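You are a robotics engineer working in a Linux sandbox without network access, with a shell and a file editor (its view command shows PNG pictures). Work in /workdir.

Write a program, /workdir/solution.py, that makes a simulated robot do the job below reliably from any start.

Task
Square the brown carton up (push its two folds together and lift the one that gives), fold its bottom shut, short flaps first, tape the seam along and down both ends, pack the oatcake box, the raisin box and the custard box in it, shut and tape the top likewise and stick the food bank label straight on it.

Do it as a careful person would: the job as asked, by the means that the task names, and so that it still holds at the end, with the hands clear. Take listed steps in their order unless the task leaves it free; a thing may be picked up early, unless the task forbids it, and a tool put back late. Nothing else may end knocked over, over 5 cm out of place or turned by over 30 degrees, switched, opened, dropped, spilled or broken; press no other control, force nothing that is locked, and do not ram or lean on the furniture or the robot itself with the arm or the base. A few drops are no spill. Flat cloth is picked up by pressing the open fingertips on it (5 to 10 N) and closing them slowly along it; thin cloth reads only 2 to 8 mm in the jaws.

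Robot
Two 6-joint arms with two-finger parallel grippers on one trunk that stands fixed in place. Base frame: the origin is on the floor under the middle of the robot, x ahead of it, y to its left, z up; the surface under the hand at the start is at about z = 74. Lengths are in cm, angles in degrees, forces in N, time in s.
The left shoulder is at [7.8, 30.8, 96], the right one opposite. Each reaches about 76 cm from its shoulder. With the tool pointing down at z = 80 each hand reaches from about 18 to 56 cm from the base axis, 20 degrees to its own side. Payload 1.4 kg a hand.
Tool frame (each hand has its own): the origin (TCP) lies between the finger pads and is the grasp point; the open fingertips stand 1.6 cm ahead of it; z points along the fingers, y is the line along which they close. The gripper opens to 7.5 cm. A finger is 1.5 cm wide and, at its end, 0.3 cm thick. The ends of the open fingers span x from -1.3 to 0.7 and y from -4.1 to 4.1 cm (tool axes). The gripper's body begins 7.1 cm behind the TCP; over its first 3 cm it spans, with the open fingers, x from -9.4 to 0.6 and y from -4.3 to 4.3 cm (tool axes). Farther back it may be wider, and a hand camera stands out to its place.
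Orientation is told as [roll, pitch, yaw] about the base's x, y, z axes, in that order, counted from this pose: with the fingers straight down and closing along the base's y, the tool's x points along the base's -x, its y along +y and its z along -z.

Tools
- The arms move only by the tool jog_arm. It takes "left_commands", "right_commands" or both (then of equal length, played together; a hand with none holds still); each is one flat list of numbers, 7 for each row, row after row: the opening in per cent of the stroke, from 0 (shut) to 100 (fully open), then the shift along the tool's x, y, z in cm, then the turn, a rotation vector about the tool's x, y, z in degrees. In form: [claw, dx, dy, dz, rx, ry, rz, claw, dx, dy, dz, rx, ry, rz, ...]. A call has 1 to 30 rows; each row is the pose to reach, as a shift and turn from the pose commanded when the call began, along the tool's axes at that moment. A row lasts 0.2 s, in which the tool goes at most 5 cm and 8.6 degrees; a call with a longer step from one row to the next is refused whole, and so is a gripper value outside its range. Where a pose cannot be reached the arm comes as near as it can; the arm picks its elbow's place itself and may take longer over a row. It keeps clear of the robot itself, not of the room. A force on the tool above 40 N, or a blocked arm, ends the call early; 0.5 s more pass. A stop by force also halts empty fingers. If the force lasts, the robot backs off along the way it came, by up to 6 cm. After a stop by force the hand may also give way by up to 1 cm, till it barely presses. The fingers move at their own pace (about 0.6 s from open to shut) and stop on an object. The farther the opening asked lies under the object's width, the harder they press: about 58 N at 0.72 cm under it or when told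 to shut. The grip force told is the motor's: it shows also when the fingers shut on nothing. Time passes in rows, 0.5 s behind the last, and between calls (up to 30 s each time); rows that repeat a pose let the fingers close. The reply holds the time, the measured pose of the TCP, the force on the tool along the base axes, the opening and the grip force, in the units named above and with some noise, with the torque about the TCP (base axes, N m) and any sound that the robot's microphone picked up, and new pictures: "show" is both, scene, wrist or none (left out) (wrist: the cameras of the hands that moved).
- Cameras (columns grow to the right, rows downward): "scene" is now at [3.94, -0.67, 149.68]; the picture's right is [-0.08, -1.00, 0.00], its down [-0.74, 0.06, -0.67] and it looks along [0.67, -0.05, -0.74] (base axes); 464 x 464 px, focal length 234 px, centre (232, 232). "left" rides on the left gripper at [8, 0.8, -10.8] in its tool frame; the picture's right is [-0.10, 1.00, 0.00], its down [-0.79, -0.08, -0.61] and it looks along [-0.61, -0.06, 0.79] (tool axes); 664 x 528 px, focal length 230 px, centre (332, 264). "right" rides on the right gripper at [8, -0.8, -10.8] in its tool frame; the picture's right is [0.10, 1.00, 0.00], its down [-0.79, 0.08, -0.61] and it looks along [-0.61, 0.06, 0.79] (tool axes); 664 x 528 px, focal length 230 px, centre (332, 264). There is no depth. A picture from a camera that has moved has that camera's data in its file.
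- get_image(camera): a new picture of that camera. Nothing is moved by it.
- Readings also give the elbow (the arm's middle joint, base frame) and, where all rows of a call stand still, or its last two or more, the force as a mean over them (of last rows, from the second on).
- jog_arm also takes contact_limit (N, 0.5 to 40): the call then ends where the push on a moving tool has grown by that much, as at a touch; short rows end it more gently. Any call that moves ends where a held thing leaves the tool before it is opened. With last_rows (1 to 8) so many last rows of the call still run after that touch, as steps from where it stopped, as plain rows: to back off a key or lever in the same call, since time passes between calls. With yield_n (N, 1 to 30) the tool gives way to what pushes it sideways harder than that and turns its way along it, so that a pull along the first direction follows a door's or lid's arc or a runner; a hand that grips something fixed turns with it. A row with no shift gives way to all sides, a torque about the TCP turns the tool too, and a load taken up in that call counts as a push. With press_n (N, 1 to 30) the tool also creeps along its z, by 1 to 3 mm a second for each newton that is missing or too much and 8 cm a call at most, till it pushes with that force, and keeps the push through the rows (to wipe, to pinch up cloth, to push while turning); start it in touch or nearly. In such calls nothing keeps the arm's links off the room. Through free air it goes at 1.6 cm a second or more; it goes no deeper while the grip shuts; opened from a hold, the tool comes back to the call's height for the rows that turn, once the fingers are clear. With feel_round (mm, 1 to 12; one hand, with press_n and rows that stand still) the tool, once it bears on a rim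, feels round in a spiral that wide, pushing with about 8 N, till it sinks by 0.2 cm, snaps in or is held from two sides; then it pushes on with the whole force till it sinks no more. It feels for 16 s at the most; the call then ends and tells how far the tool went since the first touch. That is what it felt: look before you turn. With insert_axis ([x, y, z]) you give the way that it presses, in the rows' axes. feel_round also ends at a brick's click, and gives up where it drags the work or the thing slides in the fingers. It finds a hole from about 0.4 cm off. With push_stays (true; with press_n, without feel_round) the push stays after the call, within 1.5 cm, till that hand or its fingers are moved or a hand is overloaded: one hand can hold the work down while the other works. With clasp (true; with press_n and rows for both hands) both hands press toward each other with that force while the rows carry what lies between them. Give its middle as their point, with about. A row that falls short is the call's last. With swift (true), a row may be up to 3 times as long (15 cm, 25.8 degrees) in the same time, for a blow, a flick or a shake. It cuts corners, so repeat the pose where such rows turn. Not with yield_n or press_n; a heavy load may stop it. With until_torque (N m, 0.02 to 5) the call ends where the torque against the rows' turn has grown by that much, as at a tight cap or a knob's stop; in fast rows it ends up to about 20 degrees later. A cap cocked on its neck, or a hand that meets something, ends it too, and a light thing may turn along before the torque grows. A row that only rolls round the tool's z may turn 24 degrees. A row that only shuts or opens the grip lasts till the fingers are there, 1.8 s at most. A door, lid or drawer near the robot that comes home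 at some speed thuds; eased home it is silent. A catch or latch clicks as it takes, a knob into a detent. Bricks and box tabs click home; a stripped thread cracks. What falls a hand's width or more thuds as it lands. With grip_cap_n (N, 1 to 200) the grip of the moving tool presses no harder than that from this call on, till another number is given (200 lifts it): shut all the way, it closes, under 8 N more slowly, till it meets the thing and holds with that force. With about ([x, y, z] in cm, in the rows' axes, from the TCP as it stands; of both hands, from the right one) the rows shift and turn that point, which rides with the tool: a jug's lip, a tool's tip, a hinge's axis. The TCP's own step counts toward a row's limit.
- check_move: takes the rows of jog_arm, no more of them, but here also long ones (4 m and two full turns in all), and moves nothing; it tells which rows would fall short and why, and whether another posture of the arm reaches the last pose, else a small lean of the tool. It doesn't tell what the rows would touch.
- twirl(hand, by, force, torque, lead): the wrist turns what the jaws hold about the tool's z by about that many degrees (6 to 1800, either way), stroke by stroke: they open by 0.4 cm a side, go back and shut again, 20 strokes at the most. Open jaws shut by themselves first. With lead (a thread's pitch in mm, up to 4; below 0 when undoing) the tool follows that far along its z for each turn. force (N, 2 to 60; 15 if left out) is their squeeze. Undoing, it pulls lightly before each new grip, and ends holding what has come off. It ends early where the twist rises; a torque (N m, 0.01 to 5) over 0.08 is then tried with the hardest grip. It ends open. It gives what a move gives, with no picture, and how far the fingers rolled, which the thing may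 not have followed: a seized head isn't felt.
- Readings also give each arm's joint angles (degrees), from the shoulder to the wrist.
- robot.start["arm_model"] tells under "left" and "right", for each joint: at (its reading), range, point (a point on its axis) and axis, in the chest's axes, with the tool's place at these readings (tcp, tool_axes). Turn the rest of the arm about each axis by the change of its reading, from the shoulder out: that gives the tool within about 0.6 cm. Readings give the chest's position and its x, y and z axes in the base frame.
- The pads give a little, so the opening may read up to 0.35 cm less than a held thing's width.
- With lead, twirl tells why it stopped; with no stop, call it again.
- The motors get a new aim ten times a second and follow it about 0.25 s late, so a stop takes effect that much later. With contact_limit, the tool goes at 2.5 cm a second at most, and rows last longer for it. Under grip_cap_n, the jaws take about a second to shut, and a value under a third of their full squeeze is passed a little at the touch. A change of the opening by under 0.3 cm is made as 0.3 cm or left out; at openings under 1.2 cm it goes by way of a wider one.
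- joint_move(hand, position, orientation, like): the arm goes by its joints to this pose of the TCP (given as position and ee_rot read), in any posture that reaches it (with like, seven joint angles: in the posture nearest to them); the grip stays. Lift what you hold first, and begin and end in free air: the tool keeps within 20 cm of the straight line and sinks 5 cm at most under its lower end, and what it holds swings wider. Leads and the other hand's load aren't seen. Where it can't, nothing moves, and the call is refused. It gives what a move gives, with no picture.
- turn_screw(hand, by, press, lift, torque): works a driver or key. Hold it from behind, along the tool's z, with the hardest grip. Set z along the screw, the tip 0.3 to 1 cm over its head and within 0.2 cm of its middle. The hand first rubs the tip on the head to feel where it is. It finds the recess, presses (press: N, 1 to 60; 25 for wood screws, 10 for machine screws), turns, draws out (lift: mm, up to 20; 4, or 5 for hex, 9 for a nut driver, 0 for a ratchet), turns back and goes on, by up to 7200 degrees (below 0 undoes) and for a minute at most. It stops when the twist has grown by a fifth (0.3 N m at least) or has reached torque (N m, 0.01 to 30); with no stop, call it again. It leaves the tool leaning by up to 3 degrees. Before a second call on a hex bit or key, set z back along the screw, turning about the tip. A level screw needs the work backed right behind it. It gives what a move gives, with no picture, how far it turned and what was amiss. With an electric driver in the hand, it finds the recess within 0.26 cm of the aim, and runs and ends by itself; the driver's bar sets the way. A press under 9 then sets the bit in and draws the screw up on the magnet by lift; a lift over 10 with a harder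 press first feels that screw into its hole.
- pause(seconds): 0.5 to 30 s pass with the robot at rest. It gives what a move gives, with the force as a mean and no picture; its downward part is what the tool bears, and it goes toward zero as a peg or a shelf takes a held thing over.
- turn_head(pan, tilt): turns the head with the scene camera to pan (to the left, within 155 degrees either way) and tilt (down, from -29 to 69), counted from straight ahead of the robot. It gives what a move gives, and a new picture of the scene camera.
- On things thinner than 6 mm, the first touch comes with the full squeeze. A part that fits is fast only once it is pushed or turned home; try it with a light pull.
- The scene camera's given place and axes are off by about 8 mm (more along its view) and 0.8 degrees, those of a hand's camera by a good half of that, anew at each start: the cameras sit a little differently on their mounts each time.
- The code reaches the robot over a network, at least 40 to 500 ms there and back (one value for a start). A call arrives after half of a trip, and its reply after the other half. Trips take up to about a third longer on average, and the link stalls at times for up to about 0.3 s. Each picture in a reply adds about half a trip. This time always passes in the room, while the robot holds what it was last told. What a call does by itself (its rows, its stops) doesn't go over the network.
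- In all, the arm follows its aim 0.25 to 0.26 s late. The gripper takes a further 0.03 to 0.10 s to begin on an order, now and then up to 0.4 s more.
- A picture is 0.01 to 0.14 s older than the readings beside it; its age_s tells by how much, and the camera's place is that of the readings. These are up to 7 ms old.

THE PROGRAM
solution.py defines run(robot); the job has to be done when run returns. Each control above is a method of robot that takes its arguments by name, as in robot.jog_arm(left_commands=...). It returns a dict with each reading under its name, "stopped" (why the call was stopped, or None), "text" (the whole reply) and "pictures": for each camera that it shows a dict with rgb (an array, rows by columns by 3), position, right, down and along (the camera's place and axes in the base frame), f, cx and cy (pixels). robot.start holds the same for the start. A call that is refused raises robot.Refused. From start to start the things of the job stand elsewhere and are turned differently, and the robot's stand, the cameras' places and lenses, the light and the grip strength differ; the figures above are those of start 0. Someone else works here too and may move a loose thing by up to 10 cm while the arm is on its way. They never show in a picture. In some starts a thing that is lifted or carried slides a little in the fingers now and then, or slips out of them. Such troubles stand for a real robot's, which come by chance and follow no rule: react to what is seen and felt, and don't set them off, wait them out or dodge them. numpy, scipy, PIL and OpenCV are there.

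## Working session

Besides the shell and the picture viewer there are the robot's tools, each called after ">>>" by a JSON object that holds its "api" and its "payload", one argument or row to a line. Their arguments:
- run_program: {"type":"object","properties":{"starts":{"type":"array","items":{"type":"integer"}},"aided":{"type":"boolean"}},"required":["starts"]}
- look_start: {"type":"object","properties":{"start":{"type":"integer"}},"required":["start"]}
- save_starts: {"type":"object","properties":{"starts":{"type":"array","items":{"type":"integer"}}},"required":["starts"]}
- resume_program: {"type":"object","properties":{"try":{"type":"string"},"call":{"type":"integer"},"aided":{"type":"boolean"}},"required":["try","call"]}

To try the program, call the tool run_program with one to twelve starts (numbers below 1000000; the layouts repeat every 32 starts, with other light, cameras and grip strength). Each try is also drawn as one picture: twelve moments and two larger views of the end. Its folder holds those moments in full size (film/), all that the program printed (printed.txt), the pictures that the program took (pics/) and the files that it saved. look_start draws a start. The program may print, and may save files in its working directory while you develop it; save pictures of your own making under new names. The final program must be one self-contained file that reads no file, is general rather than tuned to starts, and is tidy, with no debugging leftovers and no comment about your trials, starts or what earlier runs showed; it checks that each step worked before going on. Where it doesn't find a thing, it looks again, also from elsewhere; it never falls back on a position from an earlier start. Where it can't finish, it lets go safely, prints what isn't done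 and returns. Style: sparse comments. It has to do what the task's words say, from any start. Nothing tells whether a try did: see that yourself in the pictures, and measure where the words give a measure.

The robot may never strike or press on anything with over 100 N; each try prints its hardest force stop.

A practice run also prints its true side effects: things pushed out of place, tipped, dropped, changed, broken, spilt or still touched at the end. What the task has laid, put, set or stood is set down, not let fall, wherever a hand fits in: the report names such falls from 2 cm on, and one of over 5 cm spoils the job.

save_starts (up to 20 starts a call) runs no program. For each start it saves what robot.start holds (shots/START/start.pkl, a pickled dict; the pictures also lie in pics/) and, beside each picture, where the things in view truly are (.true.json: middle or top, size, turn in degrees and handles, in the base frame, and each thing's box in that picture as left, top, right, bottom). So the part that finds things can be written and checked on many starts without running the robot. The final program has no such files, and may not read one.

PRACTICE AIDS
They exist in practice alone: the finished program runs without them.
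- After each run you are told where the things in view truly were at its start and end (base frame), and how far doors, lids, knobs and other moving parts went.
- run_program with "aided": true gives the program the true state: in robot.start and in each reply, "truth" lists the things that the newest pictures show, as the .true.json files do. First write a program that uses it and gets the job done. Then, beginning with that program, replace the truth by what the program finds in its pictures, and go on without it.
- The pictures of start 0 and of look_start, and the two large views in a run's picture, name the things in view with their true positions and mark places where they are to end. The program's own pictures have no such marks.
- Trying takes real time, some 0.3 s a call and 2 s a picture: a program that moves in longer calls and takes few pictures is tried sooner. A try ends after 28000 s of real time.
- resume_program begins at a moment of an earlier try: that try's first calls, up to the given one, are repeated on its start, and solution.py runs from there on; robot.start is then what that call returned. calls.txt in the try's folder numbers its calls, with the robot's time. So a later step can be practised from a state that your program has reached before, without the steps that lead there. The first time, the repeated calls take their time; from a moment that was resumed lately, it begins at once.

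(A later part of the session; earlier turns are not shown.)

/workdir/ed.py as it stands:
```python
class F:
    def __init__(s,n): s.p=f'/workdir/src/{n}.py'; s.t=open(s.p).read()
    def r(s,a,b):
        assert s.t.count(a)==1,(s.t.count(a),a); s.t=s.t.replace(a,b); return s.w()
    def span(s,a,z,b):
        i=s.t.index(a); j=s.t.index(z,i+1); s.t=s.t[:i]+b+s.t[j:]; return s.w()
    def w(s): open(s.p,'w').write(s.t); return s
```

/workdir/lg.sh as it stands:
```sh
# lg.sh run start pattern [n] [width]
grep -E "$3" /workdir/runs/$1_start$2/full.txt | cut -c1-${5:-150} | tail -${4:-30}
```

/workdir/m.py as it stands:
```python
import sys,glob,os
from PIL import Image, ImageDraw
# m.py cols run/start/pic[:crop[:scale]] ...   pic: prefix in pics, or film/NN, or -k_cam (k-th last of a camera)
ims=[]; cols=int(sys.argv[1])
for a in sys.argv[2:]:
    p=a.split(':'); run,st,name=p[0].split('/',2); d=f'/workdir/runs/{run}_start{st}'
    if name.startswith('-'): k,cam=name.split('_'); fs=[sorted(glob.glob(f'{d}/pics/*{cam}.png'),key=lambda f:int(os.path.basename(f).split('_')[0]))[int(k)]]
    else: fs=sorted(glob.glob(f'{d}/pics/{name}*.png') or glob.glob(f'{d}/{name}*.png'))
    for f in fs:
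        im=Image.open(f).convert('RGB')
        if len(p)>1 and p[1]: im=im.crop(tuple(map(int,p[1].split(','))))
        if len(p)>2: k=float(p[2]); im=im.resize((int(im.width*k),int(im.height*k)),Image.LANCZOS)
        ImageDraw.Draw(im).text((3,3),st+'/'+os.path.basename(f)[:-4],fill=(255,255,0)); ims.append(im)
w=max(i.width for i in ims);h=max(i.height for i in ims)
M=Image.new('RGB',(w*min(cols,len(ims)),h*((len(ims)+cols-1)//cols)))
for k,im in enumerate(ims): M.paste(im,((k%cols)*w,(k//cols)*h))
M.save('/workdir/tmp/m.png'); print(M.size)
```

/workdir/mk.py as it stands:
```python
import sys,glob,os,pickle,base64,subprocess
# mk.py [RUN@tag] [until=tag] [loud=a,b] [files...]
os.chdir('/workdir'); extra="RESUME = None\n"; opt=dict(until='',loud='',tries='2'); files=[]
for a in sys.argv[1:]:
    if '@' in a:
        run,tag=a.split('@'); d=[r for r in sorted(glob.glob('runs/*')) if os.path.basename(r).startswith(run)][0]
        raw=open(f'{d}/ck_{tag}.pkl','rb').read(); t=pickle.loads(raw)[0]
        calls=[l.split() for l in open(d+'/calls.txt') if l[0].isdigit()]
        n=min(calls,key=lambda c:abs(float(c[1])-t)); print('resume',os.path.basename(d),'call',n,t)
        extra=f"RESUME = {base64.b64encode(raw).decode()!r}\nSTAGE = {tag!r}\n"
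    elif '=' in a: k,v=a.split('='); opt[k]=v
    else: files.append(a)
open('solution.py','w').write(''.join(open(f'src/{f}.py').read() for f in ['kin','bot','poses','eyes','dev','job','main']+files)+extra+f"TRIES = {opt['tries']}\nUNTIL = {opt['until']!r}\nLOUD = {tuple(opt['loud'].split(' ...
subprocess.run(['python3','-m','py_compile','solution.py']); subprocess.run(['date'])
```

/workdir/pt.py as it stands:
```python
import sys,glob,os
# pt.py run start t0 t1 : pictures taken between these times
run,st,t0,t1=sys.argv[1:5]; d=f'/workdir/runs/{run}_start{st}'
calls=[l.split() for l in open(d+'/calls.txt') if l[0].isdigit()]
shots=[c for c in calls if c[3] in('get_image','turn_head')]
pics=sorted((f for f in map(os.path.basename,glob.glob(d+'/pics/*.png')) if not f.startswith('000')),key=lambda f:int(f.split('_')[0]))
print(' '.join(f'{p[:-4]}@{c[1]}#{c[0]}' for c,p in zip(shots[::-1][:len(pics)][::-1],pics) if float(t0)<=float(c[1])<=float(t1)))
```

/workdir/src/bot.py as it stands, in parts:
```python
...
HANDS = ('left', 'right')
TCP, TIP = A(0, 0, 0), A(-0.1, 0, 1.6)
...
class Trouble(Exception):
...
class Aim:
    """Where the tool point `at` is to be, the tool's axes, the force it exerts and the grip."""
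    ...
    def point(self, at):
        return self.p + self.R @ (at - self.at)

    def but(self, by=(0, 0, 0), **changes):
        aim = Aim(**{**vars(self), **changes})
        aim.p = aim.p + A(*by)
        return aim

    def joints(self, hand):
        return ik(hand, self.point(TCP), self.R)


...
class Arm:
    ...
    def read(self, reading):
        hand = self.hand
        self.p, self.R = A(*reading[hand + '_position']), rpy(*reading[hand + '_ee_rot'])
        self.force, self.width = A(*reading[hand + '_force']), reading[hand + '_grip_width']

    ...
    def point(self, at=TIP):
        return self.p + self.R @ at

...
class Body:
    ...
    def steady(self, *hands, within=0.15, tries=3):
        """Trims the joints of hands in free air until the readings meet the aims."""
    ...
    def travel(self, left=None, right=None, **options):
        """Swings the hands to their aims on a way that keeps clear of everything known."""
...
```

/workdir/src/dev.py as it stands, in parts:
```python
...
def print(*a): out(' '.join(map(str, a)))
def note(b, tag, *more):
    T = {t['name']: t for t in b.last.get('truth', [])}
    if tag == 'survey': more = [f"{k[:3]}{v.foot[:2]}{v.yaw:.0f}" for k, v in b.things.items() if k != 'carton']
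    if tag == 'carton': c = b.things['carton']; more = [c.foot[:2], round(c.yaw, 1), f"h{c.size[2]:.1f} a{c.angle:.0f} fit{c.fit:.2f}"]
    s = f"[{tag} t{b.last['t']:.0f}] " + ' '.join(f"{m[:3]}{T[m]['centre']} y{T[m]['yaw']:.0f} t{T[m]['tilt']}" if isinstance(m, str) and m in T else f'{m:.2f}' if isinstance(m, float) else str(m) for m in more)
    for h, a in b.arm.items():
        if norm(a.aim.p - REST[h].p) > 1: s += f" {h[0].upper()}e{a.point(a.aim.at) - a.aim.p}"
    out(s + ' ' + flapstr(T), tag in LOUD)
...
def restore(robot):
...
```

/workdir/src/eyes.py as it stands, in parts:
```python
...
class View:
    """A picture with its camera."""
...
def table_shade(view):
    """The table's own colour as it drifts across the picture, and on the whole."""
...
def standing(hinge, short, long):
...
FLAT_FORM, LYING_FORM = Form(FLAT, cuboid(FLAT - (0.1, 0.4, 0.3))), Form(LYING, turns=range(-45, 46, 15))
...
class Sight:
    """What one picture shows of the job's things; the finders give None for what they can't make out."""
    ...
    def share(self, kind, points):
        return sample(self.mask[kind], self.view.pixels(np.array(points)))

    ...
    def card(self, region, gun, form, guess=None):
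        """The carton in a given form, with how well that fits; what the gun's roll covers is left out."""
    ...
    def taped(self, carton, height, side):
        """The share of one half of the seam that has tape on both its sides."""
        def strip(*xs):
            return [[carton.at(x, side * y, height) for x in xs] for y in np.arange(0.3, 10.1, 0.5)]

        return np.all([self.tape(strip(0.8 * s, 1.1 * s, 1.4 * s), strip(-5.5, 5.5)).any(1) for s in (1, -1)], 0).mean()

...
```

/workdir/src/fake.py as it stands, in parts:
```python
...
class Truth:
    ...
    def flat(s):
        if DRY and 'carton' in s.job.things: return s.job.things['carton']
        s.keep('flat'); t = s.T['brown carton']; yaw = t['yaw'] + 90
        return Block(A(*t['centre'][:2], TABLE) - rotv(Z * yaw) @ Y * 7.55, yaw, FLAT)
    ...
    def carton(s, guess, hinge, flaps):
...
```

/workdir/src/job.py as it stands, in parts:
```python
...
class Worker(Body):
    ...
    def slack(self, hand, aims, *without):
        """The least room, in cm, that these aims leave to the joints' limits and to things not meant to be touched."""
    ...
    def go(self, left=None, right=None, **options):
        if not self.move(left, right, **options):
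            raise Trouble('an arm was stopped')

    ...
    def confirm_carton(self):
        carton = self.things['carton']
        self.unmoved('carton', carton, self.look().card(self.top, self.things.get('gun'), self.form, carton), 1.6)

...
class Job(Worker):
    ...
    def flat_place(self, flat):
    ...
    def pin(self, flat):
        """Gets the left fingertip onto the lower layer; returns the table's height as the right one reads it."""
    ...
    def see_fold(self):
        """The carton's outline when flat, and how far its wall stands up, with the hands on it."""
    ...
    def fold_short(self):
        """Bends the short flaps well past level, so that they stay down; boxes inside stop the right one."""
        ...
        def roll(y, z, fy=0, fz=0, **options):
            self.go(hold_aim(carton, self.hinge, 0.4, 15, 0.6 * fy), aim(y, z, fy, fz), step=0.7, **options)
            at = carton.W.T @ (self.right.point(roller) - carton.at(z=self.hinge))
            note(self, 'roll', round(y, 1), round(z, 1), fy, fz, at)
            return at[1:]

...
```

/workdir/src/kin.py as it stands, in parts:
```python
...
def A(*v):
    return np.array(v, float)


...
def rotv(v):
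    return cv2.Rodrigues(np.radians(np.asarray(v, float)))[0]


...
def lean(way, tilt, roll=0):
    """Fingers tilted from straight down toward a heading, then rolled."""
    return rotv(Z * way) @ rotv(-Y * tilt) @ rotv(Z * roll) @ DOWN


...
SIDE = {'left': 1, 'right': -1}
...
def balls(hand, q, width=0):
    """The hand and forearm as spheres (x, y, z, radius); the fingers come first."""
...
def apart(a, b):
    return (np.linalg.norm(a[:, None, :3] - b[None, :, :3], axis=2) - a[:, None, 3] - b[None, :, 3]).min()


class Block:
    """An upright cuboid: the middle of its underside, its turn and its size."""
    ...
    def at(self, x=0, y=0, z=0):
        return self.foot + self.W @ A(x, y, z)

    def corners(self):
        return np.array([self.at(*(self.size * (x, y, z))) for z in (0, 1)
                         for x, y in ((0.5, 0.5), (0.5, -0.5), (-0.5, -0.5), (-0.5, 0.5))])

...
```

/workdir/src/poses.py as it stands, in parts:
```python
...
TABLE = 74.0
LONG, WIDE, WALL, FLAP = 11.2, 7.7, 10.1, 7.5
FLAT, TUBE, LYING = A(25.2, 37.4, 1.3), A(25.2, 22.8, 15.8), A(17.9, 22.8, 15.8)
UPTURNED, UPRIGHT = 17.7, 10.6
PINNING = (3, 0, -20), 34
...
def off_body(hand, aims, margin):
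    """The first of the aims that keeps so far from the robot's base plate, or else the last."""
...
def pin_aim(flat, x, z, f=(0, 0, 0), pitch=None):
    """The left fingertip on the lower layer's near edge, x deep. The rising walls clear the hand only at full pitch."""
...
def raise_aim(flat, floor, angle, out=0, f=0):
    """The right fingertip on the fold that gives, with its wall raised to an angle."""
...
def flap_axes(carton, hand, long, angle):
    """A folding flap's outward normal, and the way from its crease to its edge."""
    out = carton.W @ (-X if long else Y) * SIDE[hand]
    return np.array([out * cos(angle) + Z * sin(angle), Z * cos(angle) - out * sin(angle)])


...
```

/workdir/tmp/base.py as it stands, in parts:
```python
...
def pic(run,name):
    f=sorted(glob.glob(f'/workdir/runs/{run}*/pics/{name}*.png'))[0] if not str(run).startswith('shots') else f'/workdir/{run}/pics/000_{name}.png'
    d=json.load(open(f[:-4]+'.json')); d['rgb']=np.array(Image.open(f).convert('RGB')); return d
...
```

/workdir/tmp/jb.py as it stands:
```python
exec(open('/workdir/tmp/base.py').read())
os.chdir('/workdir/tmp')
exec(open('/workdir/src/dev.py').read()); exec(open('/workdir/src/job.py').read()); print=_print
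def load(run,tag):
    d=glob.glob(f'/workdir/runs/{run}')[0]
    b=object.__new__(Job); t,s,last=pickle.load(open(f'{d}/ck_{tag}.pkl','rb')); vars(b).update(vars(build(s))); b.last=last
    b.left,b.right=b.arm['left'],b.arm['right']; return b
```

>>> {"api": "resume_program", "payload": {
  "try": "096_start21",
  "call": 94,
  "aided": true
}}

```text
start 21: the program ran to its end; ended at 220 s after 25 calls; force stops 0; side effects: wj carton left bottom is still touched; wj carton right bottom is still touched; picture: runs/099_start21/film.png
truly, at the start (base frame, cm): brown carton middle [45.4, -4.2, 74.2], turned -64.0 degrees; oatcake box middle [40.3, 24.4, 76.0], turned 80.0 degrees; brown carton inside top [41.4, -6.2, 81.8], turned -64.0 degrees; raisin box middle [49.9, 17.3, 75.8], turned -104.0 degrees; custard box middle [58.7, 22.5, 76.1], turned -95.0 degrees; food bank label middle [71.2, 16.1, 81.5], turned -119.0 degrees; brown carton left bottom flap middle [36.2, -4.8, 74.8], turned to 0.0 degrees (shut 90.0, open 0.0); brown carton front bottom flap middle [37.4, -8.1, 74.2], turned to 0.0 degrees (shut 90.0, open 0.0); brown carton left wall middle [43.9, -1.1, 74.8], turned to 2.0 degrees (shut 90.0, open 0.0); brown carton back bottom flap middle [43.9, -21.6, 75.1], turned to 0.0 degrees (shut 90.0, open 0.0); brown carton back wall middle [51.9, -17.8, 75.1], turned to 178.0 degrees (shut 90.0, open 0.0); brown carton left top flap middle [51.5, 2.6, 74.8], turned to 0.0 degrees (shut 90.0, open 0.0); brown carton front top flap middle [53.4, -0.4, 74.2], turned to 0.0 degrees (shut 90.0, open 0.0); brown carton back top flap middle [59.9, -13.9, 75.1], turned to 0.0 degrees (shut 90.0, open 0.0); red tape gun middle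 [52.1, -43.5, 76.9], turned 14.0 degrees
truly, at the end (base frame, cm): brown carton middle [35.7, -0.5, 86.6], turned -89.0 degrees; oatcake box middle [37.5, 51.6, 76.0], turned 93.0 degrees; raisin box middle [37.4, 36.9, 75.8], turned -87.0 degrees; custard box middle [46.1, 53.2, 76.1], turned -87.0 degrees; food bank label middle [71.2, 16.1, 81.5], turned -119.0 degrees; brown carton left bottom flap middle [43.0, 6.8, 92.0], turned to 79.6 degrees (shut 90.0, open 0.0); brown carton right bottom flap middle [43.7, -8.0, 91.9], turned to 80.7 degrees (shut 90.0, open 0.0); brown carton right wall middle [43.6, -11.8, 86.6], turned to 87.2 degrees (shut 90.0, open 0.0); brown carton left wall middle [43.1, 10.5, 86.6], turned to 87.2 degrees (shut 90.0, open 0.0); brown carton front bottom flap middle [35.6, -0.5, 95.5], turned to -1.8 degrees (shut 90.0, open 0.0); brown carton back bottom flap middle [51.2, -0.8, 95.5], turned to -2.2 degrees (shut 90.0, open 0.0); brown carton back wall middle [51.0, -0.8, 86.6], turned to 92.8 degrees (shut 90.0, open 0.0); brown carton right top flap middle [43.6, -11.8, 78.1], turned to 0.0 degrees (shut 90.0, open 0.0); brown carton front top flap middle [35.4, -0.5, 77.8], turned to -4.0 degrees (shut 90.0, open 0.0); label feeder middle [73.5, 14.9, 77.7], turned -119.0 degrees
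truly, parts that move: brown carton left bottom flap turns from 90 (shut) to 0 (open) degrees: 0 at the start, 0 to 79.6 on the way, 79.6 at the end; brown carton front bottom flap turns from 90 (shut) to 0 (open) degrees: 0 at the start, -1.9 to 0.2 on the way, -1.8 at the end; brown carton left wall turns from 90 (shut) to 0 (open) degrees: 2 at the start, 2 to 87.2 on the way, 87.2 at the end; brown carton back bottom flap turns from 90 (shut) to 0 (open) degrees: 0 at the start, -2.3 to 1.4 on the way, -2.2 at the end; brown carton back wall turns from 90 (shut) to 0 (open) degrees: 178 at the start, 92.8 to 178 on the way, 92.8 at the end; brown carton left top flap turns from 90 (shut) to 0 (open) degrees: 0 at the start, 0 to 0 on the way, 0 at the end; brown carton front top flap turns from 90 (shut) to 0 (open) degrees: 0 at the start, -4 to 1.5 on the way, -4 at the end; brown carton back top flap turns from 90 (shut) to 0 (open) degrees: 0 at the start, 0 to 6.4 on the way, 6.4 at the end
[crs t204] touch Le[0. -0.1 0.1] Re[0. -0.1 0.3] lw=85 rbf=3
[crs t205] 0 bro[34.9, -0.5, 86.6] y-88 t90 6.10 Le[-0.1 -0.7 -0.1] Re[0. 0.5 0.1] lbf=5 lw=85 rbf=8
[crs t206] 6 bro[34.9, -0.5, 86.6] y-88 t90 5.40 Le[-0.1 -0.6 -0.2] Re[0.1 0.2 0.1] lbf=10 lw=85 rbf=11
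[crs t207] 12 bro[35.0, -0.5, 86.6] y-88 t90 4.70 Le[-0. -0.3 -0.1] Re[0.1 -0.  0.1] lbf=13 lw=85 rbf=15
[crs t208] 18 bro[35.0, -0.5, 86.6] y-88 t90 4.00 Le[-0.1 0.1 -0.1] Re[0.2 -0.1 0.1] lbf=16 lw=85 rbf=20
[crs t209] 24 bro[35.0, -0.6, 86.6] y-88 t90 3.00 Le[0.  0.2 -0.4] Re[0.2 -0.1 -0.2] lbf=22 lw=86 rbf=27
[crs t210] 30 bro[35.0, -0.4, 86.7] y-88 t90 2.90 Le[0.1 0.3 -0.6] Re[-0. -0.4 -0.3] lbf=27 lw=86 rbf=29
[crs t211] 36 bro[34.9, -0.4, 86.6] y-88 t90 3.00 Le[0.1 0.8 -0.6] Re[-0.1 -0.8 -0.5] lbf=27 lw=86 rbf=30
[crs t212] 44 bro[34.9, -0.4, 86.6] y-88 t90 3.00 Le[0.2 1.4 -0.5] Re[-0.2 -1.5 -0.5] lbf=29 lw=86 rbf=31
[crs t214] 52 bro[34.9, -0.4, 86.6] y-88 t90 3.40 Le[0.1 1.5 -0.2] Re[-0.1 -1.6 -0.3] lbf=36 lw=86 rbf=40
[crs t215] 60 bro[34.9, -0.4, 86.6] y-88 t90 4.00 Le[0.1 1.3 -0.2] Re[-0.1 -1.4 -0.2] lbf=48 lw=86 rbf=52
[crs t216] 75 bro[35.1, -0.4, 86.6] y-88 t90 5.80 Le[0.2 1.4 0.5] Re[0.1 -1.7 0.6] bbf=-2 btf=2 lbf=60 lw=86 rbf=64
[crs t217] 90 bro[35.7, -0.5, 86.6] y-89 t90 8.40 Le[0.8 1.4 1.2] Re[0.6 -1.8 1.5] bbf=-2 btf=6 fbf=-2 lbf=79 lw=87 rbf=80
```

```bash
cd /workdir && cat > src/x1.py <<'EOF'

_flap_aim = flap_aim
def flap_aim(carton, hinge, hand, long, angle, out=0, push=0, down=0):
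    s, axes = SIDE[hand], flap_axes(carton, hand, long, angle)
    p = carton.at(s * 1.2, s * LONG, hinge - 0.4) + A(0.3 + out, 5.7) @ axes
    R = lean(-s * 90, np.interp(angle, [0, 45, 90, 135, 150], [18, 22, 30, 28, 19]))
    return Aim(p, carton.W @ R, TIP - X * np.interp(angle, [20, 60], [0.7, 0]), -push * axes[0] - Z * (down + 1.5 * (angle < 50) * (push > 0)), 100)

def run(robot):
    self = b = restore(robot); b.fold_short()
    robot.turn_head(pan=150, tilt=-20)
EOF
python3 mk.py 096_start21@upend loud=crs,short x1
```

```text
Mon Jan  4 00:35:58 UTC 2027
resume 096_start21 call ['94', '192.0', 's', 'jog_arm'] 192.0
```

>>> {"api": "resume_program", "payload": {
  "try": "096_start21",
  "call": 94,
  "aided": true
}}

```text
start 21: the program ran to its end; ended at 235 s after 27 calls; force stops 0; side effects: none; picture: runs/100_start21/film.png
truly, at the start (base frame, cm): brown carton middle [45.4, -4.2, 74.2], turned -64.0 degrees; oatcake box middle [40.3, 24.4, 76.0], turned 80.0 degrees; brown carton inside top [41.4, -6.2, 81.8], turned -64.0 degrees; raisin box middle [49.9, 17.3, 75.8], turned -104.0 degrees; custard box middle [58.7, 22.5, 76.1], turned -95.0 degrees; food bank label middle [71.2, 16.1, 81.5], turned -119.0 degrees; brown carton left bottom flap middle [36.2, -4.8, 74.8], turned to 0.0 degrees (shut 90.0, open 0.0); brown carton front bottom flap middle [37.4, -8.1, 74.2], turned to 0.0 degrees (shut 90.0, open 0.0); brown carton left wall middle [43.9, -1.1, 74.8], turned to 2.0 degrees (shut 90.0, open 0.0); brown carton back bottom flap middle [43.9, -21.6, 75.1], turned to 0.0 degrees (shut 90.0, open 0.0); brown carton back wall middle [51.9, -17.8, 75.1], turned to 178.0 degrees (shut 90.0, open 0.0);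 brown carton left top flap middle [51.5, 2.6, 74.8], turned to 0.0 degrees (shut 90.0, open 0.0); brown carton front top flap middle [53.4, -0.4, 74.2], turned to 0.0 degrees (shut 90.0, open 0.0); brown carton back top flap middle [59.9, -13.9, 75.1], turned to 0.0 degrees (shut 90.0, open 0.0); red tape gun middle [52.1, -43.5, 76.9], turned 14.0 degrees
truly, at the end (base frame, cm): oatcake box middle [37.5, 51.6, 76.0], turned 93.0 degrees; raisin box middle [37.4, 36.9, 75.8], turned -87.0 degrees; custard box middle [46.1, 53.2, 76.1], turned -87.0 degrees; red tape gun middle [52.1, -43.5, 76.9], turned 14.0 degrees
truly, parts that move: brown carton left bottom flap turns from 90 (shut) to 0 (open) degrees: 0 at the start, 0 to 158.4 on the way, 93.7 at the end; brown carton front bottom flap turns from 90 (shut) to 0 (open) degrees: 0 at the start, -6.8 to 0.2 on the way, -1.5 at the end; brown carton left wall turns from 90 (shut) to 0 (open) degrees: 2 at the start, 2 to 90.9 on the way, 90.9 at the end; brown carton back bottom flap turns from 90 (shut) to 0 (open) degrees: 0 at the start, -3.2 to 1.4 on the way, -1.5 at the end; brown carton back wall turns from 90 (shut) to 0 (open) degrees: 178 at the start, 89.1 to 178 on the way, 89.1 at the end; brown carton left top flap turns from 90 (shut) to 0 (open) degrees: 0 at the start, 0 to 0 on the way, 0 at the end; brown carton front top flap turns from 90 (shut) to 0 (open) degrees: 0 at the start, 0 to 1.7 on the way, 1.5 at the end; brown carton back top flap turns from 90 (shut) to 0 (open) degrees: 0 at the start, 0 to 0 on the way, 0 at the end
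[crs t205] 14 -0.66 4 [0. 0.] Le[-0.1 -0.9 -0.2] Re[0.3 0.4 -0.1] lbf=14 lw=88 rbf=16
[crs t206] 24 0.02 2.80 [0. 0.] Le[-0.1 -0.1 -0. ] Re[0.2 -0.1 -0. ] lbf=16 lw=88 rbf=19
[crs t207] 34 0.50 2.80 [-0.1 0. ] Le[-0.4 0.9 -0.7] Re[-0.2 -1. -0.4] lbf=20 lw=88 rbf=22
[crs t208] 34 0.35 3.70 [-1.5 -1. ] Le[-0.4 0.8 -0.7] Re[-0.2 -1. -0.6] lbf=22 lw=88 rbf=23
[crs t209] 46 0.35 4.40 [-2. -2.] Le[-0.3 0.9 -0.6] Re[-0. -1.1 -0.4] lbf=36 lw=87 rbf=37
[crs t210] 60 0.34 5.00 [-2. -2.] Le[-0.2 1.2 -0.3] Re[0.1 -1.1 -0.3] lbf=50 lw=87 rbf=55
[crs t211] 75 0.47 5.60 [-2. -2.] Le[-0.2 1.2 0. ] Re[0.1 -1.3 0.3] fbf=-4 lbf=67 lw=87 rbf=66
[crs t212] 75 0.41 6.50 [-2. -2.] Le[-0.2 1.2 -0.1] Re[0.1 -1.3 0.3] fbf=-5 lbf=68 lw=87 rbf=67
[crs t214] 92 0.27 7.00 [-2. -2.] Le[-0.1 1.4 0.3] Re[0. -1.3 0.4] fbf=-7 lbf=94 lw=87 rbf=95
[crs t215] 110 -0.02 4 [0. 0.] Le[0.5 0.7 0.3] Re[0.7 -0.8 0.2] bbf=-3 fbf=-2 lbf=117 rbf=119
[crs t216] 130 -0.48 4.00 [0.5 0.3] Le[0.  0.4 -0.4] Re[0.5 -0.4 -0.2] fbf=-2 lbf=146 rbf=140
[crs t217] 148 0.03 3.10 [0.5 0.6] Le[-0.1 0.  0.1] Re[0.3 -0.  0. ] fbf=-2 ftf=2 lbf=158 rbf=152
[short t226] Le[0.  0.2 -0.5] Re[-0.1 -0.1 -0.5] lbf=94 lw=91
```

```bash
cd /workdir && python3 - <<'EOF'
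from ed import F
p=F('poses')
p.r("""        p = carton.at(0, s * LONG, hinge - 0.4) + A(0.3 + out, 5.5) @ axes
        R, at = lean(-s * 90, np.interp(angle, [0, 90, 135, 150], [72, 42, 28, 19])), TIP
    return Aim(p, carton.W @ R, at, -push * axes[0] - Z * down, 100 * (long and s > 0))""",
"""        p = carton.at(0, s * LONG, hinge - 0.4) + A(0.3 + out, 5.9) @ axes
        R, at = lean(-s * 90, np.interp(angle, [0, 45, 90, 135, 150], [18, 22, 30, 28, 19])), TIP - X * np.interp(angle, [20, 60], [0.7, 0])
    return Aim(p, carton.W @ R, at, -push * axes[0] - Z * down, 100 * (s > 0 or not long))""")
p.r("PINNING = (3, 0, -20), 34\n","")
p.span("def pin_aim(","def raise_aim(",'''def pin_aims(flat):
    """The left fingertip on the lower layer's near edge: as it feels its way, and as it holds, leant clear of the rising walls."""
    def aim(x, side, pitch, f):
        return Aim(flat.at(x - 12.6, 6), flat.W @ rotv(-Y * pitch) @ rotv(-X * side) @ lean(0, 0, -90), f=flat.W @ A(*f), grip=0)

    y = flat.at(-12.6, 6)[1]
    sides = [np.interp(y, [-24, -14, -6], [28, 10, 4]), -8, -20][:3 if y > -10 else 1]
    options = [(side, pitch, (3, 0, 14 - pitch)) for pitch in (34, 32, 30) for side in sides]
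    holds = [aim(1, *option) for option in options]
    hold = off_body('left', holds, 0.8)
    side = options[holds.index(hold)][0]
    return off_body('left', [aim(-1.6, side, pitch, (0, 0, -11)) for pitch in range(30, 8, -2)], 0.9), hold


''')
j=F('job')
j.r("""        left = [pin_aim(flat, -1.6, 5), pin_aim(flat, -1.6, 0, (0, 0, -11)), pin_aim(flat, 1, 0.35, *PINNING)]
""","""        feel, hold = pin_aims(flat)
""")
j.r("""        return min(room, self.slack('left', left, 'carton'), self.slack('right', right, 'carton'))""",
"""        room = min(room, self.slack('right', right, 'carton'), (-hold.f[2] - 14.5) * 0.3)
        return min(room, self.slack('left', [feel.but(Z * 5, f=Z * 0), feel, hold], 'carton'))""")
j.span("    def pin(self, flat):","    def see_fold(",'''    def pin(self, flat):
        """Gets the left fingertip onto the lower layer; returns the table's height as the right one reads it."""
        def aim(x, z, press=0):
            return feel.but(flat.W @ A(x + 1.6, 0, z), f=-Z * press)

        (feel, hold), over = pin_aims(flat), raise_aim(flat, 0, 0, 2.5)
        self.travel(aim(-1.6, 5), over.but(Z * 8))
        self.confirm_carton()
        self.go(aim(-1.6, -0.8), over.but(-Z * 0.6), step=1.2)
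        z, floor = (self.arm[h].point()[2] - TABLE for h in HANDS)
        self.go(aim(-1.6, z, 11))
        bare, x = self.left.point()[2], 1.0
        self.left.way_out = [aim(x, z + 0.7), aim(-1.5, z + 2), aim(-1.5, 7)]
        for up in (0.6, 0.85, 0.4):
            self.go([aim(x - 2.5, z + up + 0.4), aim(x - 1.8, z + up)], step=0.6)
            self.steady('left', within=0.12)
            self.go(aim(x, z + up), step=0.5)
            self.go(aim(x, z + 0.35, 11))
            note(self, 'pin', round(self.left.point()[2] - bare, 2))
            if 0.12 < self.left.point()[2] - bare < 0.55:
                self.go(hold.but(p=self.left.aim.p), turn=3)
                note(self, 'pinned', hold.f)
                return floor
            self.go(aim(x, z + 1.2))
            x += 0.5
        raise Trouble('found no hold on the lower layer')

''')
j.r("""R=carton.W @ lean(90, 32))""","""R=carton.W @ lean(90, 32), at=TIP, grip=0)""")
EOF
python3 - <<'EOF'
exec(open('/workdir/tmp/jb.py').read())
import time
for st in (0,2,8,13,17,21):
    try: b=load(f'096_start{st}','room')
    except Exception as e: b=load(f'096_start{st}','clear')
    f=b.things['feeder']; fr=f.corners()[:,0].min()
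    if st in(17,2): b.things['feeder']=Block(f.foot+X*({17:53,2:56}[st]-fr),f.yaw,f.size)
    t=time.time(); s,p=b.flat_place(b.things['carton']); feel,hold=pin_aims(p)
    print(st,round(fr,1),round(b.edge,1),round(s,2),p.foot,p.yaw,hold.f,feel.R[:,2],hold.R[:,2],round(time.time()-t,1), [round(apart(balls('left',hold.joints('left')[0]),balls('right',raise_aim(p,0.2,a).joints('right')[0])),1) for a in (45,90,120,150)])
EOF
```

```text
0 68.1 32.4 1.65 [ 48. -22.  74.] 0 [  3.   0. -20.] [ 0.5 -0.2 -0.8] [ 0.5 -0.2 -0.8] 0.1 [np.float64(13.6), np.float64(9.5), np.float64(8.0), np.float64(6.8)]
2 53.4 19.4 1.4 [42. -4. 74.] 0 [  3.   0. -20.] [ 0.4  0.1 -0.9] [ 0.6  0.1 -0.8] 7.0 [np.float64(8.2), np.float64(8.2), np.float64(8.7), np.float64(8.9)]
8 55.9 23.1 0.68 [41. -4. 74.] -5 [  3.   -0.3 -20. ] [ 0.4  0.3 -0.9] [ 0.6  0.3 -0.8] 3.3 [np.float64(4.5), np.float64(6.9), np.float64(7.6), np.float64(9.2)]
13 58.8 23.1 1.56 [ 45. -16.  74.] 5 [  3.    0.3 -20. ] [ 0.5 -0.1 -0.9] [ 0.6 -0.1 -0.8] 1.6 [np.float64(12.5), np.float64(9.0), np.float64(8.6), np.float64(8.1)]
17 48.5 19.6 0.51 [ 40. -10.  74.] 5 [  3.    0.3 -18. ] [ 0.3  0.4 -0.9] [ 0.5  0.4 -0.8] 5.8 [np.float64(5.2), np.float64(5.7), np.float64(7.4), np.float64(8.7)]
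21 63.5 32.6 1.4 [ 48. -10.  74.] 0 [  3.   0. -20.] [ 0.5 -0.1 -0.9] [ 0.6 -0.1 -0.8] 2.8 [np.float64(11.3), np.float64(7.6), np.float64(7.4), np.float64(7.2)]
```

```bash
cd /workdir && python3 - <<'EOF'
from ed import F
F('job').r("if best[0] > 1.5:","if best[0] > 1.2:")
EOF
./lg.sh 096 0 "topple|clasp|taped|tape_end|thud|left the|roller|gun t" 60 190; python3 mk.py tries=3
```

```text
[gun t276] 2.18 Le[0.8 0.2 0. ] Re[-0.1 -0.1 -0.2] bbf=83 lw=88 rbf=91
[roller t289] [-1.5 -0.5 0. ] Le[0.7 0.2 0. ] Re[0. -0.1 0. ] bbf=83 lw=88 rbf=91
[taped t344] 1.00 5.60 
[clasp t355] -0.03 Le[0.1 0.3 -0.1] Re[0.1 -0.2 0.1] lw=88 rbf=91
[clasp t376] 0.15 Le[0.6 0.4 0.3] Re[-0.2 -0.1 0.2] lw=88 rbf=91
[clasp t397] 0.17 Le[0.3 0.6 -0.2] Re[-0.3 -0.1 -0.1] lw=88 rbf=91
[gun t427] 2.18 Le[0.2 0.1 0. ] Re[-0.1 -0.3 0.2] lw=88
[roller t439] [-0.9 -0.5 0. ] Le[0.2 0.1 0. ] Re[0.1 -0.1 0. ] lw=88
[taped t491] 1.00 5.60 lw=88
[clasp t501] -0.37 Le[-0.1 -0.1 0.1] Re[-0.1 0.1 0. ] lw=88 rbf=91
[toppled t507] Le[0.8 -0.2 0.7] Re[0.8 0.1 1. ] lw=88
topple: the carton did not tip over
== topple 512.5
[gun t776] 2.18 Le[0.7 0.1 -0.3] Re[0.3 -0.  0.7] btf=84 lw=88
[roller t788] [-0.1 -0.6 0. ] Le[0.7 0.1 -0.3] Re[-0.2 -0.3 -0.1] btf=84 lw=88
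[taped t842] 0.00 5.20 
tape_end: the tape does not cover the seam and the end
[gun t863] 2.18 Le[0.5 -0.1 -0.2] Re[0.1 -0.4 0.9] btf=85 lw=88
  ! t866 stopped in row 6 (right hand): the held thing left the tool; the commanded pose is now the measured one
tape_end: an arm was stopped
[gun t896] 2.18 Le[-0.  0.4 -0.7] Re[0.1 -0.4 1. ] btf=88 lw=88
[roller t909] [0.1 -0.5 0. ] Le[-0.  0.4 -0.7] Re[0. 0.1 0. ] btf=88 lw=88
[taped t962] 1.00 5.00 lw=88
[clasp t973] -0.03 Le[-0.1 0.4 -0.3] Re[0.2 -0.1 -0.1] lw=88
[clasp t995] 0.09 Le[0.3 0.6 -0.5] Re[0. -0.2 0. ] lw=88
[clasp t1016] 0.02 Le[0.4 0.5 -0.3] Re[0.2 -0.1 0.1] lw=88
[gun t1048] 2.18 Le[-0.5 0.5 -0.3] Re[0.3 -0.1 0.8] lw=88
  ! t1057 heard: thud
  ! t1057 stopped in row 30 (right hand): the held thing left the tool; the commanded pose is now the measured one
tape_end: an arm was stopped on its way
[gun t1104] 2.18 Le[-0.4 0.3 -0.4] Re[0.2 -0.1 0.4] lw=88
[roller t1115] [-0.6 -0.3 0. ] Le[-0.4 0.3 -0.4] Re[0.1 0.1 -0.1] lw=88
[taped t1165] 1.00 5.40 
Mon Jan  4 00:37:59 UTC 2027
```

```bash
cd /workdir && python3 pt.py 096 0 505 513; python3 pt.py 096 0 835 850;  python3 pt.py 096 0 955 963; ./lg.sh 096 0 "t(79|80|81)[0-9]\]" 20 150
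```

```text
328_scene@512.6#297 329_scene@513.0#298
537_right@837.3#504 539_scene@842.2#506 540_scene@842.6#507 541_scene@842.9#508 543_scene@848.0#510
609_right@957.5#575 611_scene@962.4#577 612_scene@962.8#578 613_scene@963.0#579
[roll t790] -14.70 -6.50 0 0 [0.2 -14.6 -6.3] Le[0.7 0.1 -0.3] Re[0.2 0.1 0.2] btf=84 lw=88
[roll t795] -10.90 -6.50 0 0 [-0.2 -12.1 -6.7] Le[0.7 0.1 -0.3] Re[-0.1 -1.2 -0.2] btf=84 lw=88
[roll t796] -12.10 -6.50 6.50 0 [0.2 -11.6 -6.5] Le[0.6 -0.2 -0.2] Re[0.2 0.6 0. ] btf=84 lw=88
[roll t798] -12.10 -0.60 6.50 0 [0.1 -11.6 -0.8] Le[0.6 -0.2 -0.2] Re[0.1 0.5 -0.2] btf=84 lw=88
[roll t799] -12.10 0.00 2.50 0 [0.1 -11.9 -0.1] Le[0.6 -0.1 -0.3] Re[0.1 0.2 -0.1] btf=84 lw=88
[roll t800] -12.10 0.60 2.50 0 [0.1 -11.9  0.3] Le[0.6 -0.1 -0.3] Re[0.1 0.2 -0.3] btf=84 lw=88
[roll t801] -12.10 1.20 2.50 0 [0.9 -11.1  1.7] Le[0.6 -0.1 -0.3] Re[0.9 1. 0.5] btf=84 lw=88
[roll t802] -12.10 1.80 2.50 0 [0.8 -10.8  2.4] Le[0.6 -0.1 -0.3] Re[0.8 1.3 0.6] btf=84 lw=88
[roll t802] -12.10 2.40 2.50 0 [1.1 -9.1 3.7] Le[0.6 -0.1 -0.3] Re[1.1 3. 1.3] btf=84 lw=88
[roll t804] -9.30 3.70 0 -2 [-1.1 -9.6 2.8] Le[0.6 0. -0.3] Re[-1.1 -0.3 -0.9] btf=84 lw=88
[roll t805] -9.70 3.70 0 -7.50 [-2. -10.5  1.9] Le[0.6 0.1 -0.3] Re[-2. -0.8 -1.7] lw=88
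[roll t809] 2.30 3.70 0.90 -7.50 [-2.7 0.2 2.1] Le[0.6 0. -0.3] Re[-2.7 -2.1 -1.6] btf=85 lw=88
```

```bash
cd /workdir && python3 m.py 4 096/0/328:150,60,330,260:2.2 096/0/537::0.6 096/0/539:150,60,330,260:2.2 096/0/611:150,60,330,260:2.2; ./lg.sh 096 0 "t(91|92|93)[0-9]\]" 20 150;  ./lg.sh 096 0 "t(29|30|31)[0-9]\]" 20 150
```

```text
(1592, 440)
[roll t911] -14.70 -6.50 0 0 [0.5 -14.5 -6.2] Le[-0.1 0.5 -0.8] Re[0.5 0.2 0.3] btf=88 lw=88
[roll t915] -10.90 -6.50 0 0 [-0.3 -14.  -7.1] Le[-0.1 0.5 -0.8] Re[-0.2 -3.1 -0.6] btf=88 lw=88
[roll t917] -14.00 -6.50 6.50 0 [-0. -13.6 -6.7] Le[-0.1 0.2 -0.7] Re[-0.  0.4 -0.2] btf=88 lw=88
[roll t919] -14.00 -0.60 6.50 0 [0.1 -13.6 -0.9] Le[-0.1 0.2 -0.7] Re[0.1 0.4 -0.3] btf=88 lw=88
[roll t920] -14.00 0.00 2.50 0 [0.1 -13.9 -0.1] Le[-0.  0.3 -0.7] Re[0.1 0. -0.1] btf=88 lw=88
[roll t921] -14.00 0.60 2.50 0 [0.2 -13.9  0.4] Le[-0.  0.4 -0.8] Re[0.2 0.1 -0.2] btf=88 lw=88
[roll t922] -14.00 1.20 2.50 0 [0.7 -13.  1.7] Le[-0.  0.4 -0.8] Re[0.6 0.9 0.5] btf=88 lw=88
[roll t923] -14.00 1.80 2.50 0 [0.7 -11.2  2.6] Le[-0.  0.4 -0.8] Re[0.6 2.8 0.8] btf=88 lw=88
[roll t924] -11.20 2.60 0 -2 [-0.5 -11.1  2.3] Le[-0.1 0.5 -0.8] Re[-0.5 0.1 -0.3] btf=88 lw=88
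[roll t925] -11.60 2.60 0 -7.50 [-0.9 -11.6  1.9] Le[-0.1 0.5 -0.8] Re[-0.9 -0.1 -0.7] lw=88
[roll t930] 0.40 2.60 0.90 -7.50 [-0.7 0.2 2. ] Le[-0.1 0.5 -0.8] Re[-0.7 -0.2 -0.6] lw=88
[roll t291] -14.70 -6.50 0 0 [0.2 -14.5 -6.2] Le[0.7 0.2 0. ] Re[0.2 0.2 0.3] bbf=83 lw=88 rbf=91
[roll t296] -10.90 -6.50 0 0 [-0.2 -12.4 -6.9] Le[0.7 0.2 0. ] Re[-0.3 -1.5 -0.4] bbf=83 lw=88 rbf=91
[roll t297] -12.40 -6.50 6.50 0 [-0. -11.7 -6.8] Le[0.6 -0.1 0.1] Re[0.  0.7 -0.3] bbf=83 lw=88 rbf=91
[roll t299] -12.40 -0.60 6.50 0 [-0.2 -11.8 -0.9] Le[0.6 -0.1 0.1] Re[-0.2 0.7 -0.3] bbf=83 lw=88 rbf=91
[roll t300] -12.40 0.00 2.50 0 [-0.1 -12.1 -0. ] Le[0.7 0.1 0. ] Re[-0.1 0.3 -0. ] bbf=83 lw=88 rbf=91
[roll t301] -12.40 0.60 2.50 0 [0.1 -12.1  0.4] Le[0.7 0.1 0. ] Re[0.1 0.3 -0.2] bbf=83 lw=88 rbf=91
[roll t302] -12.40 1.20 2.50 0 [0.5 -11.6  1.6] Le[0.7 0.1 0. ] Re[0.6 0.8 0.4] bbf=83 lw=88 rbf=91
[roll t302] -12.40 1.80 2.50 0 [0.5 -11.6  2. ] Le[0.7 0.1 0. ] Re[0.5 0.8 0.2] bbf=83 lw=88 rbf=91
[roll t303] -12.40 2.40 2.50 0 [0.6 -10.  3.3] Le[0.7 0.1 0. ] Re[0.7 2.4 0.9] bbf=83 lw=88 rbf=91
[roll t305] -9.60 3.30 0 -2 [-0.2 -9.2 3.1] Le[0.7 0.1 0. ] Re[-0.2 0.4 -0.2] bbf=84 lw=88 rbf=91
[roll t306] -10.00 3.30 0 -7.50 [-1. -10.3  2.3] Le[0.6 0.2 -0.1] Re[-1. -0.2 -1.1] ftf=2 lw=88 rbf=91
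[roll t310] 2.00 3.30 0.90 -7.50 [-0.9 2.1 2.4] Le[0.5 0.2 -0.1] Re[-0.9 0.2 -1. ] ftf=3 lw=88 rbf=91
```

View /workdir/tmp/m.png

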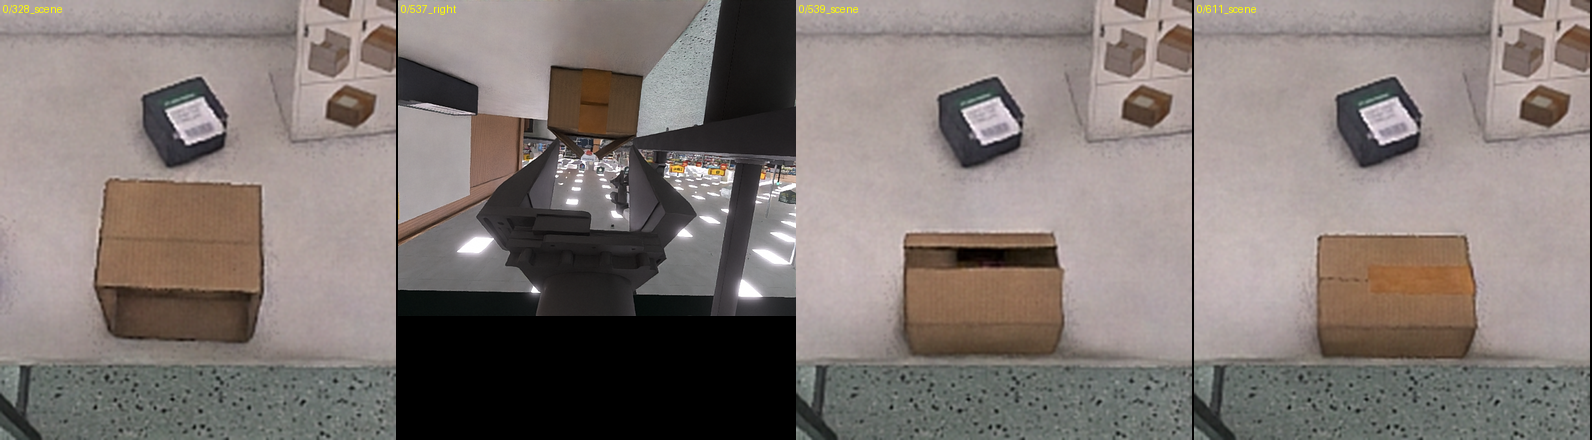

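```bash
cd /workdir && ./lg.sh 096 0 "! t(79|80|81|91|92|93|29|30|31)[0-9] " 40 60 | tr '\n' ' '; echo; for r in runs/09[2-6]_*; do echo $r; grep -E "^\[roll" $r/full.txt | awk '{print}' | grep -E " (6.50|5|4) 0 \[| -7.50 | -6 | 0 -2 " | sed -E 's/Le.*//' | cut -c7-60 | tr '\n' '|' | cut -c1-1500; echo; done
```

```text
  ! t299 heard: rip   ! t300 heard: rip   ! t306 heard: rip   ! t310 heard: rip, rip   ! t314 heard: snap   ! t796 heard: rip   ! t798 heard: rip, snap, rip   ! t809 heard: snap   ! t917 heard: rip   ! t919 heard: rip, snap, rip, rip   ! t925 heard: rip   ! t930 heard: rip, rip, rip   ! t933 heard: snap 
runs/092_start21

runs/093_start21

runs/094_start21
t393] -12.50 -6.50 6.50 0 [-0. -11.9 -6.8] 0 |t396] -12.50 -0.60 6.50 0 [-0.1 -11.9 -0.9] 1 |t401] -9.70 2.70 0 -2 [-0.3 -9.5 2.2] 1 |t403] -10.10 2.70 0 -7.50 [-0.4 -10.  1.9] 2 |t405] -4.50 2.70 0.50 -7.50 [-0.6 -5.  1.9] 3 |t408] 1.90 2.70 0.50 -7.50 [-0.8 1.4 1.9] 5 |

runs/095_start17

runs/096_start0
t297] -12.40 -6.50 6.50 0 [-0. -11.7 -6.8] |t299] -12.40 -0.60 6.50 0 [-0.2 -11.8 -0.9] |t305] -9.60 3.30 0 -2 [-0.2 -9.2 3.1] |t306] -10.00 3.30 0 -7.50 [-1. -10.3  2.3] |t310] 2.00 3.30 0.90 -7.50 [-0.9 2.1 2.4] |t446] -12.20 -6.50 6.50 0 [-0. -11.7 -6.7] |t448] -12.20 -0.60 6.50 0 [0.1 -11.6 -0.7] |t453] -9.40 2.70 0 -2 [-0.2 -9.  2.4] |t454] -9.80 2.70 0 -7.50 [-0.2 -9.4 2.3] |t458] 2.20 2.70 0.90 -7.50 [-0.2 2.6 2.4] |t796] -12.10 -6.50 6.50 0 [0.2 -11.6 -6.5] |t798] -12.10 -0.60 6.50 0 [0.1 -11.6 -0.8] |t804] -9.30 3.70 0 -2 [-1.1 -9.6 2.8] |t805] -9.70 3.70 0 -7.50 [-2. -10.5  1.9] |t809] 2.30 3.70 0.90 -7.50 [-2.7 0.2 2.1] |t917] -14.00 -6.50 6.50 0 [-0. -13.6 -6.7] |t919] -14.00 -0.60 6.50 0 [0.1 -13.6 -0.9] |t924] -11.20 2.60 0 -2 [-0.5 -11.1  2.3] |t925] -11.60 2.60 0 -7.50 [-0.9 -11.6  1.9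] |t930] 0.40 2.60 0.90 -7.50 [-0.7 0.2 2. ] |t1122] -11.90 -6.50 6.50 0 [0.2 -11.3 -6.6] |t1124] -11.90 -0.60 6.50 0 [0.1 -11.3 -1. ] |t1129] -9.10 2.50 0 -2 [-0.3 -8.7 2.3] |t1130] -9.50 2.50 0 -7.50 [-0.5 -9.1 2.2] |t1134] 2.50 2.50 0.90 -7.50 [-0.3 2.5 2.3] |

runs/096_start13

runs/096_start17

runs/096_start2

runs/096_start21

runs/096_start8
```

```bash
cd /workdir && ./lg.sh 096 0 "t(50|51)[0-9]\]" 20 150; ./lg.sh 096 0 "! t(44|45|46|112|113)[0-9] " 40 60 | tr '\n' ' '; python3 - <<'EOF'
exec(open('/workdir/tmp/jb.py').read())
b=load('096_start0','topple')
for n in ('328','329'):
    v=View(pic('096_start0',n),b.mount['scene']); s=Sight(v,table_shade(v)[0])
    for form,h in ((LYING_FORM,LYING[2]),(standing(UPTURNED,90,90),UPTURNED+.3)):
        c=s.card(b.top,b.things['gun'],form); print(c.foot,c.yaw,c.fit,s.taped(c,h,1),s.taped(c,h,-1))
        print(np.round(s.share('warmth',[[c.at(x,5,h) for x in np.arange(-9,9.1,1)]])*100))
EOF
```

```text
[clasp t501] -0.37 Le[-0.1 -0.1 0.1] Re[-0.1 0.1 0. ] lw=88 rbf=91
[toppled t507] Le[0.8 -0.2 0.7] Re[0.8 0.1 1. ] lw=88
[survey t512] fee[77. -2.1]26 rai[36.4 38.6]-88 oat[45.2 36.4]90 cus[54.6 37.5]-89 gun[48.3 -65.7]24 
[carton t512] [45. -0.9] -2.60 h15.8 a-3 fit1.00 
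[survey t512] fee[77. -2.1]27 rai[36.4 38.5]-88 oat[45.2 36.4]-90 cus[54.5 37.6]-89 gun[48.3 -65.7]24 
[carton t512] [44.1 -0.8] -1.50 h18.0 a-2 fit0.98 
[survey t512] fee[77. -2.1]26 rai[36.4 38.5]-88 oat[45.2 36.4]-90 cus[54.6 37.5]-89 gun[48.3 -65.7]24 
[carton t512] [44.9 -0.9] -1.50 h15.8 a-2 fit1.00 
[unmoved t519] carton [0.1 -0.1] -0.40 1.00 Re[-0. -0.1 0.1] lw=88
  ! t448 heard: rip   ! t449 heard: rip   ! t454 heard: rip   ! t458 heard: rip, rip, rip   ! t462 heard: snap   ! t1122 heard: rip   ! t1124 heard: rip, snap, rip   ! t1130 heard: rip   ! t1134 heard: rip, rip   ! t1138 heard: snap [45.  -0.9 74. ] -2.6400000000000006 0.9986849520946834 0.0 0.0
[[11. 12. 13. 13. 13. 13. 14. 12. 12. 11. 13. 12. 12. 11. 12. 12. 12. 12.  2.]]
[44.1 -0.8 74. ] -1.5 0.9843202361187973 0.0 0.0
[[10. 12. 13. 13. 13. 13. 12. 13. 12. 12. 13. 13. 12. 12. 13. 12. 12.  4. -0.]]
[45. -1. 74.] -2.6400000000000006 0.9990597969161339 0.0 0.0
[[12. 12. 13. 13. 13. 13. 14. 12. 12. 12. 12. 12. 12. 12. 12. 13. 12. 12.  2.]]
[44.1 -0.8 74. ] -1.5 0.9835884196938963 0.0 0.0
[[11. 12. 13. 13. 13. 13. 12. 13. 12. 13. 13. 12. 12. 12. 12. 12. 11.  4. -0.]]
```

```bash
cd /workdir && python3 pt.py 096 0 1155 1163; python3 pt.py 096 0 335 341; python3 m.py 3 096/0/537:240,95,420,255:2.8 096/0/609:240,95,420,255:2.8 096/0/-2_right:240,95,420,255:2.8
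```

```text
719_right@1160.0#685
230_right@339.3#202
(1509, 448)
```

View /workdir/tmp/m.png

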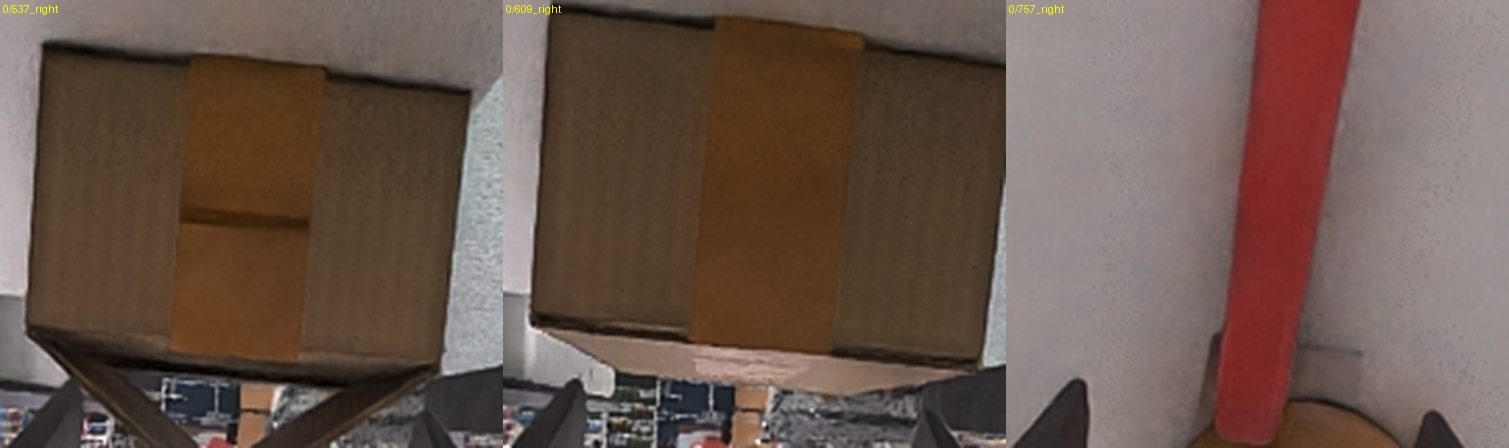

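```bash
cd /workdir && python3 - <<'EOF'
from ed import F
j=F('job')
j.span("        roll(-LONG - 3.5, -6.5)","        for z in np.arange(0, 4.5","""        low = max(-6.5, 5 - self.hinge)
        roll(-LONG - 3.5, low)
        self.steady('right')
        self.right.way_out = [aim(-LONG - 5, 0), aim(-LONG - 6, 5)]
        wall = roll(-LONG + 0.3, low, hold=1)[0]
        roll(wall, low, 6.5)
        roll(wall, -0.6, 6.5)
""")
j.r("""        roll(wall + 2.8, top, 0, -2)
        roll(wall + 2.4, top, 0, -7.5)
""","""        for y, force in ((2.8, 2), (2.4, 7.5), (2.4, 7.5)):
            top = roll(wall + y, top - 0.3, 0, -force)[1] + 0.2
""")
EOF
python3 mk.py tries=3
```

```text
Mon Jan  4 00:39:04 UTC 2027
```

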